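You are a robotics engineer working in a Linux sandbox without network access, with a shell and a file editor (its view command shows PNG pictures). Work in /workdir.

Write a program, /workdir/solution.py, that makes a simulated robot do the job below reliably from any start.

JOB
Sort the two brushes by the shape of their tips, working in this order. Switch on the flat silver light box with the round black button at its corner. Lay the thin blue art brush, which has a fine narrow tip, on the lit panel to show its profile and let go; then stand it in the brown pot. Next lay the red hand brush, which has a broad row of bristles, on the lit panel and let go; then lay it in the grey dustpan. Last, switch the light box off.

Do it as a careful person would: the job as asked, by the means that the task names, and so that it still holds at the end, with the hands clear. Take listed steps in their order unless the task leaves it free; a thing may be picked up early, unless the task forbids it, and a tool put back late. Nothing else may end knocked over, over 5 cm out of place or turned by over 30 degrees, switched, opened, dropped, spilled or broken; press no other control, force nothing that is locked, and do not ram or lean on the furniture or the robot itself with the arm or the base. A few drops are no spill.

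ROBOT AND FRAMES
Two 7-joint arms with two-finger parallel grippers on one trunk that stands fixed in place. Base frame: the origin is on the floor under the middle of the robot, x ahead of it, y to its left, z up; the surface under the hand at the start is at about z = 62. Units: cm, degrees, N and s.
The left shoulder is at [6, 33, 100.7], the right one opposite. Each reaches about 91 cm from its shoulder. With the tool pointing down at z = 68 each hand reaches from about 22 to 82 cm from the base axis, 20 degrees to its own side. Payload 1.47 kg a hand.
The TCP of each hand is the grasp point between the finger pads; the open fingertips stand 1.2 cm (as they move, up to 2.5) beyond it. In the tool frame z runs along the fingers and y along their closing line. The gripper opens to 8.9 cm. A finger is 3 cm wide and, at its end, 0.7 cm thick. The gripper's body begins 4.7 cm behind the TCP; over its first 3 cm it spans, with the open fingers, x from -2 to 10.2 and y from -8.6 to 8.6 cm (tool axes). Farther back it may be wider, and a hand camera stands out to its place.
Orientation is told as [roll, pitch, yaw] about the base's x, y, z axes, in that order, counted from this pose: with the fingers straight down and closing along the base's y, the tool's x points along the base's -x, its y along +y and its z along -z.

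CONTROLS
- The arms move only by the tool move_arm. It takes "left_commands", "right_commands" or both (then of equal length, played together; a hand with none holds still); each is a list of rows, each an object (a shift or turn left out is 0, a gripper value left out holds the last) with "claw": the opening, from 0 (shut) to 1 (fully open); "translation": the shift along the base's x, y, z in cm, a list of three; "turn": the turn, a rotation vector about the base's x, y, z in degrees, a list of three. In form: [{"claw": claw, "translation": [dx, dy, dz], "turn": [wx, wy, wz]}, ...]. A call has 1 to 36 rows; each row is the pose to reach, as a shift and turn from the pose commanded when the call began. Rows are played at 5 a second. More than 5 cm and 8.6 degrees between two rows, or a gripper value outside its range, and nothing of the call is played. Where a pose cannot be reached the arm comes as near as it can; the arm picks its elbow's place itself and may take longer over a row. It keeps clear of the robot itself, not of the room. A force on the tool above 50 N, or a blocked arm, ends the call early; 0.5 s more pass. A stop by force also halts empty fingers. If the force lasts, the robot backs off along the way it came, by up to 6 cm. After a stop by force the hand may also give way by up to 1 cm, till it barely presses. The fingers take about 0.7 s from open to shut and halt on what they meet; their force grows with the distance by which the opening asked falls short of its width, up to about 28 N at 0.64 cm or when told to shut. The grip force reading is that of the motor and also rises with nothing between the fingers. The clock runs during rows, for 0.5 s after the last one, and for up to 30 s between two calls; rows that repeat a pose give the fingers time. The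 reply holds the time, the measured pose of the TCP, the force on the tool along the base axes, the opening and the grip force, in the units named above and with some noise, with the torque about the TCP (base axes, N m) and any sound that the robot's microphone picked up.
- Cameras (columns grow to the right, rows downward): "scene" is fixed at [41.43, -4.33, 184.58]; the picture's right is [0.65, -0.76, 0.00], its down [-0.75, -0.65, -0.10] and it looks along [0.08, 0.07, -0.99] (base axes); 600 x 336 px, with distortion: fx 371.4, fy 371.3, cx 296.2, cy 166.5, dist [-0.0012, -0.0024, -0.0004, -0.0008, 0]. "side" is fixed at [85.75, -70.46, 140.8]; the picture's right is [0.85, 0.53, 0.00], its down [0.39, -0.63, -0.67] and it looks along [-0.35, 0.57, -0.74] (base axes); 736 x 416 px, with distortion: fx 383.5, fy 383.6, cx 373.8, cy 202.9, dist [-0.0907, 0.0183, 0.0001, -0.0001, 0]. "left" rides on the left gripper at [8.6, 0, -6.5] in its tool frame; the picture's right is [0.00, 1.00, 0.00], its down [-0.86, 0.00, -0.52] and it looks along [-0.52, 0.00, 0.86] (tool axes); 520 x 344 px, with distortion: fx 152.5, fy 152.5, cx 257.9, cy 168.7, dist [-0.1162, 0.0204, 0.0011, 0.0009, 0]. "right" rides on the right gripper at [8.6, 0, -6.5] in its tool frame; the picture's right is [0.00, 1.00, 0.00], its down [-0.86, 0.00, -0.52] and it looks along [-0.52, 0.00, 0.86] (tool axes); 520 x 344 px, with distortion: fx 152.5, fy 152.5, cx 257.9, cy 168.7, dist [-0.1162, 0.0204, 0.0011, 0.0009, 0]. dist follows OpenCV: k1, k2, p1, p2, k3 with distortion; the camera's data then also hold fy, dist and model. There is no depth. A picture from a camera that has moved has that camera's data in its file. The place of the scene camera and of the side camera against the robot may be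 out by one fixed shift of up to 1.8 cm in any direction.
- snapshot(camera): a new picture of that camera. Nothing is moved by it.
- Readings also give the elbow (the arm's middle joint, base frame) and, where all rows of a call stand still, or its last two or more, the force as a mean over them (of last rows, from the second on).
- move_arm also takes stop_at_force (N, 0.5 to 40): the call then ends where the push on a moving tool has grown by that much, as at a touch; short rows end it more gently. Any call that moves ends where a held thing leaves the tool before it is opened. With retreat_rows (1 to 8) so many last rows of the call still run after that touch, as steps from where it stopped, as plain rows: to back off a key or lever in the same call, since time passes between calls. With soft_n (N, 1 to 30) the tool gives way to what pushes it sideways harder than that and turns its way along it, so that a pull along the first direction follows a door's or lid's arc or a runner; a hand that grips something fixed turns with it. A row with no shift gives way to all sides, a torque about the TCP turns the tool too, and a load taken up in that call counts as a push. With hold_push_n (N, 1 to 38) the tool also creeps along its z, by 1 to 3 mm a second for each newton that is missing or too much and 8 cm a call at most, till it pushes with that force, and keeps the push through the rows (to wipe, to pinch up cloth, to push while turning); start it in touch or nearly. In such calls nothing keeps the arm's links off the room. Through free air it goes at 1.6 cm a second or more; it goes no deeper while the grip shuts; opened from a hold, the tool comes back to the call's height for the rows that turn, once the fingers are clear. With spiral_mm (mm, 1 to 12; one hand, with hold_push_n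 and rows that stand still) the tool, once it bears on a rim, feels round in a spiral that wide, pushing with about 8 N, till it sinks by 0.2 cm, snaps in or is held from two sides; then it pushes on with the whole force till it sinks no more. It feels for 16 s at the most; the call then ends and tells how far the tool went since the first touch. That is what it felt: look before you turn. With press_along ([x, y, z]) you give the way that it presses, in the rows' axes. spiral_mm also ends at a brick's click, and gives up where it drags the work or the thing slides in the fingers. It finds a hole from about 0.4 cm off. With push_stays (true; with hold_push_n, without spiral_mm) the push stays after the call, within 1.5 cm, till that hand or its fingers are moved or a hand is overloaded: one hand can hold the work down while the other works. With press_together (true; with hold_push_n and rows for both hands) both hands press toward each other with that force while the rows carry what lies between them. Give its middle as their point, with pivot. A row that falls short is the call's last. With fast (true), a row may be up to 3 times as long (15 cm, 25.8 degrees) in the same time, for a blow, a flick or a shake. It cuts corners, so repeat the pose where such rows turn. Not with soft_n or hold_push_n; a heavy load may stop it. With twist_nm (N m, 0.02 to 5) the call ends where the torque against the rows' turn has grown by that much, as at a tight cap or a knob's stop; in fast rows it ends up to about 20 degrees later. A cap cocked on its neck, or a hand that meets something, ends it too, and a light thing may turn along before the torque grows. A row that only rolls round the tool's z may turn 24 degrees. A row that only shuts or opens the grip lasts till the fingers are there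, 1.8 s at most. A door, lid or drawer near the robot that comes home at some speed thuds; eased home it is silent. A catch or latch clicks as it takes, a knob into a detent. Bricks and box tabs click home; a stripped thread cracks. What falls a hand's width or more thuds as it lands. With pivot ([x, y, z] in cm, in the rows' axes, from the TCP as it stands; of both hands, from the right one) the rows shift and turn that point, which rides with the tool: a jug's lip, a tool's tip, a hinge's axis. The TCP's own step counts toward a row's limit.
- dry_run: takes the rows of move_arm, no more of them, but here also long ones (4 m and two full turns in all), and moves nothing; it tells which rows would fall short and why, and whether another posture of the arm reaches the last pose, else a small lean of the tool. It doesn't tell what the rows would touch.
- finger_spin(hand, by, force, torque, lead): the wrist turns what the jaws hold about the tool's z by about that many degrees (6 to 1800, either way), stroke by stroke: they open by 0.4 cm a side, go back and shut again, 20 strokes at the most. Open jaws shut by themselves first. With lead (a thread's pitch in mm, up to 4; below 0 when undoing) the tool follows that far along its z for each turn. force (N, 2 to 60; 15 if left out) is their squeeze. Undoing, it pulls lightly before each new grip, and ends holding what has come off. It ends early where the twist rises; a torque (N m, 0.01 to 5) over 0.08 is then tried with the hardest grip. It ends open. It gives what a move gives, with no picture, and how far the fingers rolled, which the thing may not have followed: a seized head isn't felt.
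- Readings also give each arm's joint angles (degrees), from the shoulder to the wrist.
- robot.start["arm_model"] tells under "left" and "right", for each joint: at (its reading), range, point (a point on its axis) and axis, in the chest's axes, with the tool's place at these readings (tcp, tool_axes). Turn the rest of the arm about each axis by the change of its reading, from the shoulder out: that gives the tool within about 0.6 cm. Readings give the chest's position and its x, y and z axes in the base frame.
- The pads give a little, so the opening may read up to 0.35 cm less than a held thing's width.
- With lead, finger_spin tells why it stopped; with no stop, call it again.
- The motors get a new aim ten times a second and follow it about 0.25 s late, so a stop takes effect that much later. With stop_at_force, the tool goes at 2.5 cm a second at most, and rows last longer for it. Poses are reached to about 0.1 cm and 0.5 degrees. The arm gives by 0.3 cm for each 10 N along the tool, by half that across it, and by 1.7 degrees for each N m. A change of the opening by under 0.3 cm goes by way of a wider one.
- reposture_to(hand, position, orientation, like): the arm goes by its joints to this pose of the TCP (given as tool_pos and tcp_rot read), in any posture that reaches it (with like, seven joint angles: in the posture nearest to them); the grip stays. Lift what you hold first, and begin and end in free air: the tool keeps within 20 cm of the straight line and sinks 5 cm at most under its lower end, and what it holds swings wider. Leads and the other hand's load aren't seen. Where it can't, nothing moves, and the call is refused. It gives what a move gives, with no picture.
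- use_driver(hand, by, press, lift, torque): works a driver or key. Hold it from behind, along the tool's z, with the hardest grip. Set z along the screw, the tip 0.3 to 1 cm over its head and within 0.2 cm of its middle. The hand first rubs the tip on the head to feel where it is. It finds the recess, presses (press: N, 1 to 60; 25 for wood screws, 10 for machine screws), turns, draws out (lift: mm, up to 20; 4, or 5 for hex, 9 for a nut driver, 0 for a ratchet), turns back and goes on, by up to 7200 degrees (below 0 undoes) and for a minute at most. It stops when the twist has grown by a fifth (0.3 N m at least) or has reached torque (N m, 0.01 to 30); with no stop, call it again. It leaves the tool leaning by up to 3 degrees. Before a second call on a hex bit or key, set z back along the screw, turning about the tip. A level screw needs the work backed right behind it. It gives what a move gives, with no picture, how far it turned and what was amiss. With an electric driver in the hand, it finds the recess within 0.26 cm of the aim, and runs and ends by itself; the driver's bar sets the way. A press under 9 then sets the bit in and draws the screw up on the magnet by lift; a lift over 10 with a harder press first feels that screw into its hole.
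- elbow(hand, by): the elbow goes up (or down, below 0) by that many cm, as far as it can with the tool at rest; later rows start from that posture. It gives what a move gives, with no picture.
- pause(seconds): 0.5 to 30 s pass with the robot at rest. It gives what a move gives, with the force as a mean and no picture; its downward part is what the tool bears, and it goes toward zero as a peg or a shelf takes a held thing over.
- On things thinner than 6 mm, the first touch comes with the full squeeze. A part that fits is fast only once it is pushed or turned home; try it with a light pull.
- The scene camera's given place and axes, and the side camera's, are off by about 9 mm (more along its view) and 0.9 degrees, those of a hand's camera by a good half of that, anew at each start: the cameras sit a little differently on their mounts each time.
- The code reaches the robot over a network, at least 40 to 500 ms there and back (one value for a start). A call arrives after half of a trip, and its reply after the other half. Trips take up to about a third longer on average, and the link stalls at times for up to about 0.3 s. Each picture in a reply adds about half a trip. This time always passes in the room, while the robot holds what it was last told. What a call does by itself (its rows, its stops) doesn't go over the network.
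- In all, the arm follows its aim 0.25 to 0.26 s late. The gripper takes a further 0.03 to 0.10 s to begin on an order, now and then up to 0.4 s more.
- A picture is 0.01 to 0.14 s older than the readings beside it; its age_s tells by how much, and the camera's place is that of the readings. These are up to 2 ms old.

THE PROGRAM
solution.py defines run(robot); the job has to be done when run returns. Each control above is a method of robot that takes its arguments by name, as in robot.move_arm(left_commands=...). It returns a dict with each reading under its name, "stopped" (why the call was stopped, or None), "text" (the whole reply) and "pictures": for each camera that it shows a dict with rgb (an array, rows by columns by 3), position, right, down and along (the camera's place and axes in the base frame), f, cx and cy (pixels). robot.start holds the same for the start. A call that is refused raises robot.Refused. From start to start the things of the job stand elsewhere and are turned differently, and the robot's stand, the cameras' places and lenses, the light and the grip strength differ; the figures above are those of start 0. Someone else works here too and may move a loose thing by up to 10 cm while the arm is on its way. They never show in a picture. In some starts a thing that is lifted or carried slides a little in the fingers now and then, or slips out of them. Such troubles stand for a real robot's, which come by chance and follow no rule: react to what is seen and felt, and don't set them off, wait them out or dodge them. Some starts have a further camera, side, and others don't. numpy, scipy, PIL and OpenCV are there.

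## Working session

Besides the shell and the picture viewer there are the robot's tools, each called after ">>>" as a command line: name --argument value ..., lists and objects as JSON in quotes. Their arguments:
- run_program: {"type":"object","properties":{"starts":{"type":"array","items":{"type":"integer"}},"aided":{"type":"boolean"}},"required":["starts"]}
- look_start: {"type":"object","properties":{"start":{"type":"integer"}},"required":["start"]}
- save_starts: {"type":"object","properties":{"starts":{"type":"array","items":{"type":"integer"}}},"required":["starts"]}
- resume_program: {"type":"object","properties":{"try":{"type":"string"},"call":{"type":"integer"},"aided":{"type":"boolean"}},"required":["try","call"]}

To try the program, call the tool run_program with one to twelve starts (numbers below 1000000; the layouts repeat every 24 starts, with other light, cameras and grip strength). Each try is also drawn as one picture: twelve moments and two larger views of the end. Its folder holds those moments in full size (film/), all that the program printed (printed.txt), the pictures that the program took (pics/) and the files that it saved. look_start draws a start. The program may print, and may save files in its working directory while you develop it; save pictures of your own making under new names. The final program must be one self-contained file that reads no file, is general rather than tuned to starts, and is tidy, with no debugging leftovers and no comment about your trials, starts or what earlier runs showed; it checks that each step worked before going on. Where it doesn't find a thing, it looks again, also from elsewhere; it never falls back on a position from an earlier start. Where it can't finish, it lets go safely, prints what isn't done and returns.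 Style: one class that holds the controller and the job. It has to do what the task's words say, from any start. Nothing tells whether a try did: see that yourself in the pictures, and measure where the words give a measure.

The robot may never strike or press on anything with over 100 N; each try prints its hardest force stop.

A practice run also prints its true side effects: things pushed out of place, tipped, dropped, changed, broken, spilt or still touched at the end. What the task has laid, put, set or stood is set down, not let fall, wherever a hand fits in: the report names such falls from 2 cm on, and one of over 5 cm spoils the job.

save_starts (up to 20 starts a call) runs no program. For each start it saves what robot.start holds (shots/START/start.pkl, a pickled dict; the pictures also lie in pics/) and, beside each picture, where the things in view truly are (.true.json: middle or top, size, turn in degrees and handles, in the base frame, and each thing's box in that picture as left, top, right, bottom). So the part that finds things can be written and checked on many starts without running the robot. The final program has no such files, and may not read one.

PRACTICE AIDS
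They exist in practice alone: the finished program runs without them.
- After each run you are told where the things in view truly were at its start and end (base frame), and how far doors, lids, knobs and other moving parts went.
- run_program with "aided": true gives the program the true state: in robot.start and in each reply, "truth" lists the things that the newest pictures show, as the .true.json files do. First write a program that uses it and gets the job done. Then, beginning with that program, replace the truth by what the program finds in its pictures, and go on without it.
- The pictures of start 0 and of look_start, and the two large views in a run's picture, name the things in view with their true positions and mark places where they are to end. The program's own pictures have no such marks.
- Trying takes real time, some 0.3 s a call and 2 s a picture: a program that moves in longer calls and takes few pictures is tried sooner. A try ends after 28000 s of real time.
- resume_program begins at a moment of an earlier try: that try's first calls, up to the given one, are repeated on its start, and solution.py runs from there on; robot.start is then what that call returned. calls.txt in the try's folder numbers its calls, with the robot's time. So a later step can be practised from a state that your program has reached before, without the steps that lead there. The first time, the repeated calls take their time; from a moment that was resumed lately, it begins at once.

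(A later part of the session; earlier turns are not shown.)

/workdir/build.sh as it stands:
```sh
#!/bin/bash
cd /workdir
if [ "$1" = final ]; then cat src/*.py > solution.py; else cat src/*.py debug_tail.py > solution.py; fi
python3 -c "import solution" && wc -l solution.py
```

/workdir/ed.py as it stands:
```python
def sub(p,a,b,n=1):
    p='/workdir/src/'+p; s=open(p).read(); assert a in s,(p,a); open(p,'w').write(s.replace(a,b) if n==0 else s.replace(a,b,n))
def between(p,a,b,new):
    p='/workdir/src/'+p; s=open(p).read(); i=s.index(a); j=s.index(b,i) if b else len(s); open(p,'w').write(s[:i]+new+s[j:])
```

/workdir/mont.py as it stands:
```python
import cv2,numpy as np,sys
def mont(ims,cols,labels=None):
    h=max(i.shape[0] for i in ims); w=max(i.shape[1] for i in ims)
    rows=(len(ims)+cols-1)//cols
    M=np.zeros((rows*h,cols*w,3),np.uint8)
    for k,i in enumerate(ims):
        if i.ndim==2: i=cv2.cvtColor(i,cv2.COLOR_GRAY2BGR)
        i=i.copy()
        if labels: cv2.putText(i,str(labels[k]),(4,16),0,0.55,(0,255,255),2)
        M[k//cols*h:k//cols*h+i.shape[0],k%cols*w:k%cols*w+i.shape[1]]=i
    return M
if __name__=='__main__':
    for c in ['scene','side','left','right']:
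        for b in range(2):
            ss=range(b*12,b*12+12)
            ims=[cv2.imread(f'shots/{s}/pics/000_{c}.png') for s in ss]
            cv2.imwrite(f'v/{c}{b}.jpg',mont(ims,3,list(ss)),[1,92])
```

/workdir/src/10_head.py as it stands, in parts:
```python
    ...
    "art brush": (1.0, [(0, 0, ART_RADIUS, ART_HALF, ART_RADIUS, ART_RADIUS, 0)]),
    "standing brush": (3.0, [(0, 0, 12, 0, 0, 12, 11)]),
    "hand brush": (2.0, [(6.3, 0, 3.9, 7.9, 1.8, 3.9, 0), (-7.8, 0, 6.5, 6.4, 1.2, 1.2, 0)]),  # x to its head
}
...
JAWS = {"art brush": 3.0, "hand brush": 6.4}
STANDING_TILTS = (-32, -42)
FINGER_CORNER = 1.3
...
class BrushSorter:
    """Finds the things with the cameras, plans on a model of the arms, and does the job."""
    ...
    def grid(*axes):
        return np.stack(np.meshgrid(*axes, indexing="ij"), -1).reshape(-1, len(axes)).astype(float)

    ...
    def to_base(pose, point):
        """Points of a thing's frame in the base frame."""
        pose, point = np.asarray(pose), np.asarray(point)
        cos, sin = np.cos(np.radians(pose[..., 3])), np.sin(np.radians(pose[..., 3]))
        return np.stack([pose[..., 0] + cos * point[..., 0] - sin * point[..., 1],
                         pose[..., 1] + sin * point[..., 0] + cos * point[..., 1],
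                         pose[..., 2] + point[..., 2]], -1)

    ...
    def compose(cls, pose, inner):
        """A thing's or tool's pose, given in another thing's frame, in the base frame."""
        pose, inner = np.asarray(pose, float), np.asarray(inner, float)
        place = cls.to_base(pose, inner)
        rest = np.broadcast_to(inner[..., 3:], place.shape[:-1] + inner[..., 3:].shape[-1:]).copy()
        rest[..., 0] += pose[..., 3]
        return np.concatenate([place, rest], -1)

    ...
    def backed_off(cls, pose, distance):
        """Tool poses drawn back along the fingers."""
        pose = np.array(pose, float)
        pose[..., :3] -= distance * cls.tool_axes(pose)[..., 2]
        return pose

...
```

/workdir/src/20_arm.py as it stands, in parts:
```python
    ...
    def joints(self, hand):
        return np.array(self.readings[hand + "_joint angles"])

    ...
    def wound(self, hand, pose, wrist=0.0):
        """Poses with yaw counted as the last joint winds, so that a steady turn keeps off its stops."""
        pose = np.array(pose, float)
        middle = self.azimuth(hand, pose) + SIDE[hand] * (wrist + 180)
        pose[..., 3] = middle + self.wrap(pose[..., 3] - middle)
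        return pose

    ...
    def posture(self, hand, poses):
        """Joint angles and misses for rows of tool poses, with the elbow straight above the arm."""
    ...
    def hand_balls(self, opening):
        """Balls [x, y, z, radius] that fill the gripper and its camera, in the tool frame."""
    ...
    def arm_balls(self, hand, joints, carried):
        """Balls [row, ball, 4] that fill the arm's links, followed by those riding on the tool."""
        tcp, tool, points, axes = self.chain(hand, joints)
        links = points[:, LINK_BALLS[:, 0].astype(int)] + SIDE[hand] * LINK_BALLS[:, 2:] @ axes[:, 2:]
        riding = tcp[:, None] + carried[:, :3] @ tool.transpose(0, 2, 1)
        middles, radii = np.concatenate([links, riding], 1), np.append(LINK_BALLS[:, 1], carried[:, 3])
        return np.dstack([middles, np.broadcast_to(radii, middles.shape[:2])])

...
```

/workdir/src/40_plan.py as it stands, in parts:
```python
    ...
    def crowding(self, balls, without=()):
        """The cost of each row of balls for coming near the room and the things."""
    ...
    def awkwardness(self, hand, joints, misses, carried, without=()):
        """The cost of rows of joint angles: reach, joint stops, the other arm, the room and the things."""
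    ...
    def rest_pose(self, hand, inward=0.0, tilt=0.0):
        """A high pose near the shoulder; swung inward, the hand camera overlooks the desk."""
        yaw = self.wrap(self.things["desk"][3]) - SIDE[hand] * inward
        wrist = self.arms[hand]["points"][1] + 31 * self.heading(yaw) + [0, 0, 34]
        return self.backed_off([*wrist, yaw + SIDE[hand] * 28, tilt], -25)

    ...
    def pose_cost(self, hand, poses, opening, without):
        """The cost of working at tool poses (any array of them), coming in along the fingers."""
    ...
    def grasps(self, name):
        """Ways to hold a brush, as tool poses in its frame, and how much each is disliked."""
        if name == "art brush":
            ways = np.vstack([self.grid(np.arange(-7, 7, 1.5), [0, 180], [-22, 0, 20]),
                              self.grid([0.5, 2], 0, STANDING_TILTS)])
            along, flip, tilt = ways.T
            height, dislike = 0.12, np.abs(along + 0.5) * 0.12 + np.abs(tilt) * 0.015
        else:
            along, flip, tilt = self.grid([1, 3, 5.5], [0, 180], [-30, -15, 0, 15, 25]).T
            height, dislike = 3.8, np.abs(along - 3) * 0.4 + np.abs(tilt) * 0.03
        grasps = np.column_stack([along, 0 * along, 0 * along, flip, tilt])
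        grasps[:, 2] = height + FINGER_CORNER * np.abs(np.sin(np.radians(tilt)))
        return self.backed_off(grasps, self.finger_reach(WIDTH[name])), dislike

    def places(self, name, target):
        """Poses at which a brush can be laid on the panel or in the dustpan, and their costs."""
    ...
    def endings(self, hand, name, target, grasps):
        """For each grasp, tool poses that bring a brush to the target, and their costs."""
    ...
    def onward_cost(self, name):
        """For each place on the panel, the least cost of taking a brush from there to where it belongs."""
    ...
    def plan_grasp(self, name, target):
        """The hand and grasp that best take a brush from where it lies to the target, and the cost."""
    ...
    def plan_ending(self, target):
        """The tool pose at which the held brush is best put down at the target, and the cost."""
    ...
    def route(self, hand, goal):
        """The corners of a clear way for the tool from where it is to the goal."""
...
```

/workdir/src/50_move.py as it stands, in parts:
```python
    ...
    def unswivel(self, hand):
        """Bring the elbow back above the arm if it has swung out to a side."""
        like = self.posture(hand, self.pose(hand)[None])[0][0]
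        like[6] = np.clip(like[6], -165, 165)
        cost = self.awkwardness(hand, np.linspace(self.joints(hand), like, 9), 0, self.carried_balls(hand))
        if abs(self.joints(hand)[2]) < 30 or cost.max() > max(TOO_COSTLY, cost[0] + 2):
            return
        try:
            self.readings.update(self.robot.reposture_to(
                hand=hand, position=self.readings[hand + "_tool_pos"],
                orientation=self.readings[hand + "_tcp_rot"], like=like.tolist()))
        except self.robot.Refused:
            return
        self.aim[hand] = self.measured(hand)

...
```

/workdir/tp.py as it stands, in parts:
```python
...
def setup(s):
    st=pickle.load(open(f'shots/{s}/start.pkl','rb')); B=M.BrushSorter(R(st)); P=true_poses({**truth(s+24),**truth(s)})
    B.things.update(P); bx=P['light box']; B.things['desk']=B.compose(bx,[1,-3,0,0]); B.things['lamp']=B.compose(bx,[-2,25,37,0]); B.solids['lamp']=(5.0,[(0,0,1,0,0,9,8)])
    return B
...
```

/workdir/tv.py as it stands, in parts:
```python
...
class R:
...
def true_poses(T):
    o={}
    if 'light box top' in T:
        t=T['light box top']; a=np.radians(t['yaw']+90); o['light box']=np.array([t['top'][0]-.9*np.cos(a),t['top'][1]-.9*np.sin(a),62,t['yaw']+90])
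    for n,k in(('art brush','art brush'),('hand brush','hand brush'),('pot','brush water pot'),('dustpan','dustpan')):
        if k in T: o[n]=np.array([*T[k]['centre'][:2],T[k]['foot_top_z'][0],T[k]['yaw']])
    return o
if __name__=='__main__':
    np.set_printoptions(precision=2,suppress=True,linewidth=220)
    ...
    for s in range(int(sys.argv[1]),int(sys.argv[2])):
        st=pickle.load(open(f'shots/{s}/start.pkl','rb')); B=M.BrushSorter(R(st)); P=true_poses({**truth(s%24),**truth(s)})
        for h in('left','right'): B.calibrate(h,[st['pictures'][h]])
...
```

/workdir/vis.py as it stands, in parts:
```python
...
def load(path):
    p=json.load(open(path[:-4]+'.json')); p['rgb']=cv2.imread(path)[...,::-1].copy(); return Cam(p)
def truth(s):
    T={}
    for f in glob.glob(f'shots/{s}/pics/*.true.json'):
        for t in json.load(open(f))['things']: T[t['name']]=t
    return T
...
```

```bash
cd /workdir; cat > t5.py <<'E'
import sys; from tp import *
def parts(B,h,pose,opening,without):
    out={}
    for d in (0,5,12):
        p=B.backed_off(pose,d); q,m=B.posture(h,p[None]); balls=B.arm_balls(h,q,B.hand_balls(opening))
        for n in B.things:
            if n in without: continue
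            c=B.crowding(balls,[k for k in B.things if k!=n])[0]
            if c>0.7:
                each=B.crowding(balls[0][:,None],[k for k in B.things if k!=n]); out[n,d]=(round(c,1),int(each.argmax()))
        t=B.awkwardness(h,q,m,B.hand_balls(opening),list(B.things))[0]
        if t>0.7: out['arm',d]=round(t,1)
    return out
for s in map(int,sys.argv[1:]):
    B=setup(s); name='art brush'; G,dis=B.grasps(name); print(s,B.things['lamp'])
    for h in M.HANDS:
        poses=B.compose(B.things[name],G); c=B.pose_cost(h,poses,3,(name,))
        for i in np.argsort(c)[:3]: print(h,G[i],round(c[i],1),parts(B,h,poses[i],3,(name,)))
    on=B.onward_cost(name); pl=B.places(name,'light box')[0]; print('onward',np.sort(on)[:10])
    for h in M.HANDS:
        P,c=B.endings(h,name,'pot',G); i,j=np.unravel_index(c.argmin(),c.shape); print(h,G[i],P[i,j],c[i,j],parts(B,h,P[i,j],3,(name,)),parts(B,h,P[i,j]+[0,0,10.5,0,0],3,(name,)))
E
python3 t5.py 6 2
```

```text
6 [75. 25. 99.  0.]
left [ -4.   -0.    2.6 180.    0. ] 0.2 {}
left [ -2.5  -0.    2.6 180.    0. ] 0.2 {}
left [ -5.5  -0.    2.6 180.    0. ] 0.2 {}
right [ -7.9   0.    2.9 180.  -22. ] 0.5 {}
right [ -6.4   0.    2.9 180.  -22. ] 0.5 {}
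right [-7.8 -0.   2.9  0.  20. ] 0.6 {}
onward [1.2 1.3 1.3 1.6 1.7 2.1 2.4 2.8 3.4 3.9]
left [  3.3   0.    2.9   0.  -32. ] [56.8 41.5 77.5 75.  46. ] 0.23949766077273302 {} {}
right [ -6.1   0.    2.9   0.  -22. ] [55.6 40.5 68.3  0.  56. ] 99.0 {('arm', 0): np.float64(651.4), ('arm', 5): np.float64(626.3), ('arm', 12): np.float64(602.1)} {('arm', 0): np.float64(628.2), ('arm', 5): np.float64(608.3), ('arm', 12): np.float64(588.8)}
2 [75. 25. 99.  0.]
left [ -2.5  -0.    2.6 180.    0. ] 0.0 {}
left [ -4.   -0.    2.6 180.    0. ] 0.0 {}
left [ -5.5  -0.    2.6 180.    0. ] 0.0 {}
right [ -5.5  -0.    2.6 180.    0. ] 0.1 {}
right [  2.6   0.    2.9 180.  -22. ] 0.1 {}
right [ -4.   -0.    2.6 180.    0. ] 0.1 {}
onward [1.5 1.5 1.5 1.8 1.9 2.3 2.6 3.1 3.7 4.2]
left [  3.3   0.    2.9   0.  -32. ] [58.4 44.3 77.5 60.  46. ] 0.4818199696477539 {} {}
right [ -6.1   0.    2.9   0.  -22. ] [57.  43.4 68.3  0.  56. ] 99.0 {('arm', 0): np.float64(687.1), ('arm', 5): np.float64(660.1), ('arm', 12): np.float64(631.2)} {('arm', 0): np.float64(667.1), ('arm', 5): np.float64(645.1), ('arm', 12): np.float64(621.1)}
```

View /workdir/shots/6/pics/000_scene.png

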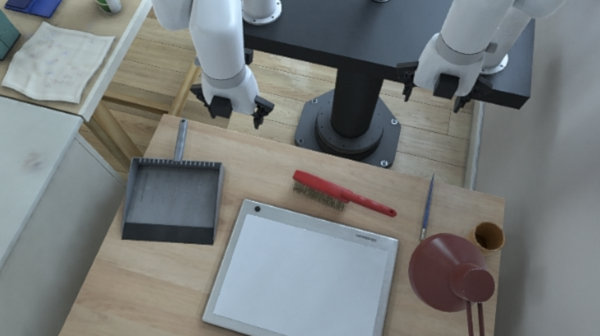

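```bash
cd /workdir; python3 - <<'E'
s=open('t5.py').read(); s=s[:s.index('for s in map')]
s+='''
for s in map(int,sys.argv[1:]):
    B=setup(s); name='art brush'; G,dis=B.grasps(name)
    on=B.onward_cost(name); pl,pc=B.places(name,'light box'); o=np.argsort(on)[:14]; print(len(pl))
    for h in M.HANDS:
        tk=dis+B.pose_cost(h,B.compose(B.things[name],G),3,(name,)); print(h,'taking',np.sort(tk)[::4])
        P,c=B.endings(h,name,'light box',G)
        for j in o[:7]:
            i=(c[:,j]+tk).argmin(); print(h,pl[j],round(on[j],1),G[i],round(tk[i],1),round(c[i,j],1),parts(B,h,P[i,j],3,(name,'light box')))
'''
open('t5.py','w').write(s)
E
python3 t5.py 6 | sed 's/np.float64//g' | cut -c1-220
```

```text
140
left taking [  0.2   0.6   1.    1.7   2.5   3.5   7.1   7.9  12.9  23.   56.9 166.9 283.6 378.5 379.3 548. ]
left [ 78.   -3.   64.2 150. ] 1.2 [  1.4   0.    2.9   0.  -22. ] 166.9 13.8 {('lamp', 0): ((1.2), 10), ('arm', 0): (11.9), ('lamp', 5): ((1.7), 10), ('lamp', 12): ((1.0), 10)}
left [ 76.   -6.   64.2 135. ] 1.3 [  1.4   0.    2.9   0.  -22. ] 166.9 13.2 {('arm', 0): (12.1)}
left [ 78.    0.   64.2 150. ] 1.3 [  1.3  -0.    2.9 180.   20. ] 73.9 14.5 {('lamp', 0): ((3.8), 10), ('arm', 0): (10.0), ('lamp', 5): ((5.1), 10), ('arm', 5): (5.5), ('lamp', 12): ((2.8), 10), ('arm', 12): (5.1)}
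left [ 78.    9.   64.2 210. ] 1.6 [ -0.2  -0.    2.9 180.   20. ] 30.5 46.2 {('lamp', 0): ((29.2), 10), ('arm', 0): (16.3), ('lamp', 5): ((13.8), 10), ('arm', 5): (1.2), ('lamp', 12): ((4.0), 10)}
left [ 78.    3.   64.2 150. ] 1.7 [ -0.2  -0.    2.9 180.   20. ] 30.5 21.4 {('lamp', 0): ((10.0), 10), ('arm', 0): (10.8), ('lamp', 5): ((16.1), 10), ('arm', 5): (3.6), ('lamp', 12): ((8.0), 10), ('arm', 12): (3.1)}
left [ 78.   -3.   64.2 135. ] 2.1 [  1.3  -0.    2.9 180.   20. ] 73.9 78.2 {('lamp', 0): ((2.6), 10), ('arm', 0): (75.5), ('lamp', 5): ((5.1), 10), ('arm', 5): (2.0), ('lamp', 12): ((4.3), 10)}
left [ 74.   -6.   64.2 120. ] 2.4 [  1.3  -0.    2.9 180.   20. ] 73.9 9.9 {('arm', 0): (8.7), ('lamp', 5): ((1.1), 10), ('lamp', 12): ((1.3), 10)}
right taking [  1.3   1.5   2.4  15.7  78.6 353.7 567.7 575.3 591.7 607.3 615.7 624.1 644.1 661.5 679.4 697.2]
right [ 78.   -3.   64.2 150. ] 1.2 [ -7.   -0.    2.6 180.    0. ] 15.7 649.7 {('arm', 0): (649.0), ('arm', 5): (644.1), ('arm', 12): (642.9)}
right [ 76.   -6.   64.2 135. ] 1.3 [ -7.   -0.    2.6 180.    0. ] 15.7 608.3 {('arm', 0): (607.5), ('arm', 5): (602.0), ('arm', 12): (601.0)}
right [ 78.    0.   64.2 150. ] 1.3 [ -7.   -0.    2.6 180.    0. ] 15.7 659.7 {('arm', 0): (659.0), ('arm', 5): (654.1), ('arm', 12): (652.9)}
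right [ 78.    9.   64.2 210. ] 1.6 [  4.4   0.    2.9   0.  -22. ] 677.6 9.4 {('arm', 0): (8.7)}
right [ 78.    3.   64.2 150. ] 1.7 [ -7.   -0.    2.6 180.    0. ] 15.7 670.7 {('arm', 0): (670.0), ('arm', 5): (665.1), ('arm', 12): (663.8)}
right [ 78.   -3.   64.2 135. ] 2.1 [ -7.   -0.    2.6 180.    0. ] 15.7 634.3 {('arm', 0): (634.1), ('arm', 5): (629.2), ('arm', 12): (628.1)}
right [ 74.   -6.   64.2 120. ] 2.4 [ -7.   -0.    2.6 180.    0. ] 15.7 574.6 {('arm', 0): (573.9), ('arm', 5): (567.8), ('arm', 12): (567.0)}
```

```bash
cd /workdir; python3 - <<'E'
from ed import *
sub('10_head.py','STANDING_TILTS = (-32, -42)','STANDING_TILTS = (-22, -32, -42)')
sub('40_plan.py','''[0, 180], [-22, 0, 20]),
                              self.grid([0.5, 2], 0, STANDING_TILTS)])''','''[0, 180], [-20, 0, 20]),
                              self.grid([0.5, 2], 0, STANDING_TILTS)])''')
E
cat > tp.py <<'E'
# offline planning test with true poses
import sys,time,pickle,glob,types,numpy as np
from vis import truth
src=''.join(open(f).read() for f in sorted(glob.glob('src/*.py')))
M=types.ModuleType('m'); exec(src,M.__dict__)
from tv import R,true_poses
np.set_printoptions(precision=1,suppress=True,linewidth=220)
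def setup(s):
    st=pickle.load(open(f'shots/{s}/start.pkl','rb')); B=M.BrushSorter(R(st)); P=true_poses({**truth(s+24),**truth(s)})
    B.things.update(P); bx=P['light box']; B.things['desk']=B.compose(bx,[1,-3,0,0]); B.things['lamp']=B.compose(bx,[-2,25,37,0]); B.solids['lamp']=(5.0,[(0,0,1,0,0,9,8)])
    return B
def put(B,h,pose):
    pose=B.wound(h,pose); q=B.posture(h,pose[None])[0][0]
    B.readings[h+'_joint angles']=q; B.readings[h+'_tool_pos']=pose[:3]; B.readings[h+'_tcp_rot']=[0,-pose[4],pose[3]]
if __name__=='__main__':
  for s in map(int,sys.argv[1:]):
    B=setup(s); t=time.time(); out=[]
    for h in M.HANDS: put(B,h,B.rest_pose(h))
    for name,target in (('art brush','light box'),('art brush','pot'),('hand brush','light box'),('hand brush','dustpan')):
        c,h,g=B.plan_grasp(name,target); pk=B.compose(B.things[name],g); B.readings[h+'_width']=M.JAWS[name]
        try:
            r1=B.route(h,B.backed_off(pk,12)); put(B,h,pk+[0,0,4,0,0]); B.holder,B.held,B.grasp=h,name,g
            c2,e=B.plan_ending(target); r2=B.route(h,e+[0,0,11,0,0])
        except RuntimeError as x: out.append(f'FAIL {x}'); break
        ang=e[3]-g[3]; new=np.array([0,0,0,ang]); new[:3]=e[:3]-B.to_base(new,g[:3])
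        out.append(f'{h[0]} {c:.1f} t{g[4]:.0f}')
        B.things[name]=new; B.holder=B.held=None
        if target=='pot': B.things[name]=B.things['pot']; B.form[name]='standing brush'
        put(B,h,B.rest_pose(h))
    print(s,' | '.join(out),'  %.1fs'%(time.time()-t))
E
(python3 tp.py $(seq 0 11) > /tmp/a & python3 tp.py $(seq 12 23) > /tmp/b; wait; cat /tmp/a /tmp/b)
```

```text
0 l 3.4 t0 | l 2.5 t-22 | r 3.1 t0 | r 2.9 t0   6.4s
1 l 3.6 t20 | l 2.4 t-32 | l 3.7 t0 | r 3.4 t15   7.3s
2 r 9.5 t0 | l 8.2 t-22 | r 4.2 t15 | r 3.5 t-15   6.6s
3 l 11.7 t0 | l 3.1 t-22 | l 3.7 t0 | r 3.4 t15   7.3s
4 l 5.0 t20 | l 2.2 t-22 | r 5.1 t25 | r 3.9 t25   7.2s
5 l 2.7 t20 | l 2.7 t-22 | l 5.3 t15 | r 4.5 t-30   6.6s
6 r 10.7 t-20 | l 7.9 t-22 | r 4.1 t15 | r 3.3 t-15   7.1s
7 l 4.1 t0 | l 2.1 t-22 | r 4.3 t15 | r 4.1 t15   6.8s
8 l 4.3 t20 | l 2.5 t-32 | l 8.9 t15 | l 5.4 t-30   7.1s
9 l 4.1 t-22 | l 2.4 t-22 | l 4.6 t0 | r 4.5 t-15   7.1s
10 r 3.3 t-20 | l 3.1 t-22 | l 3.7 t0 | r 3.4 t15   7.1s
11 l 4.8 t-20 | l 2.4 t-22 | l 3.7 t0 | r 3.5 t15   6.8s
12 r 4.3 t0 | r 2.1 t-22 | r 2.8 t0 | r 2.9 t0   6.6s
13 r 2.6 t-20 | l 3.2 t-32 | r 2.6 t0 | r 2.7 t0   7.5s
14 r 2.4 t-20 | l 2.8 t-42 | r 3.6 t0 | r 3.3 t0   7.5s
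15 r 1.9 t0 | r 2.4 t-22 | r 4.0 t15 | r 2.6 t0   6.9s
16 r 2.8 t-20 | l 3.2 t-22 | r 2.6 t0 | r 2.6 t0   7.1s
17 r 2.5 t-20 | r 2.6 t-22 | r 2.9 t0 | r 2.8 t0   7.0s
18 l 4.3 t-20 | l 2.4 t-32 | r 4.2 t15 | r 3.4 t15   7.3s
19 r 6.5 t-20 | l 3.9 t-22 | r 3.6 t0 | r 3.1 t0   7.5s
20 r 3.8 t-22 | l 3.5 t-32 | r 2.8 t0 | r 3.0 t0   6.6s
21 r 2.5 t-20 | l 2.9 t-22 | r 2.7 t0 | r 2.9 t0   6.5s
22 l 4.0 t20 | l 2.2 t-22 | r 6.8 t25 | r 5.3 t25   6.8s
23 l 3.3 t0 | l 3.1 t-22 | l 3.8 t0 | r 3.5 t-15   6.8s
```

```bash
cd /workdir; ./build.sh
```

```text
1120 solution.py
```

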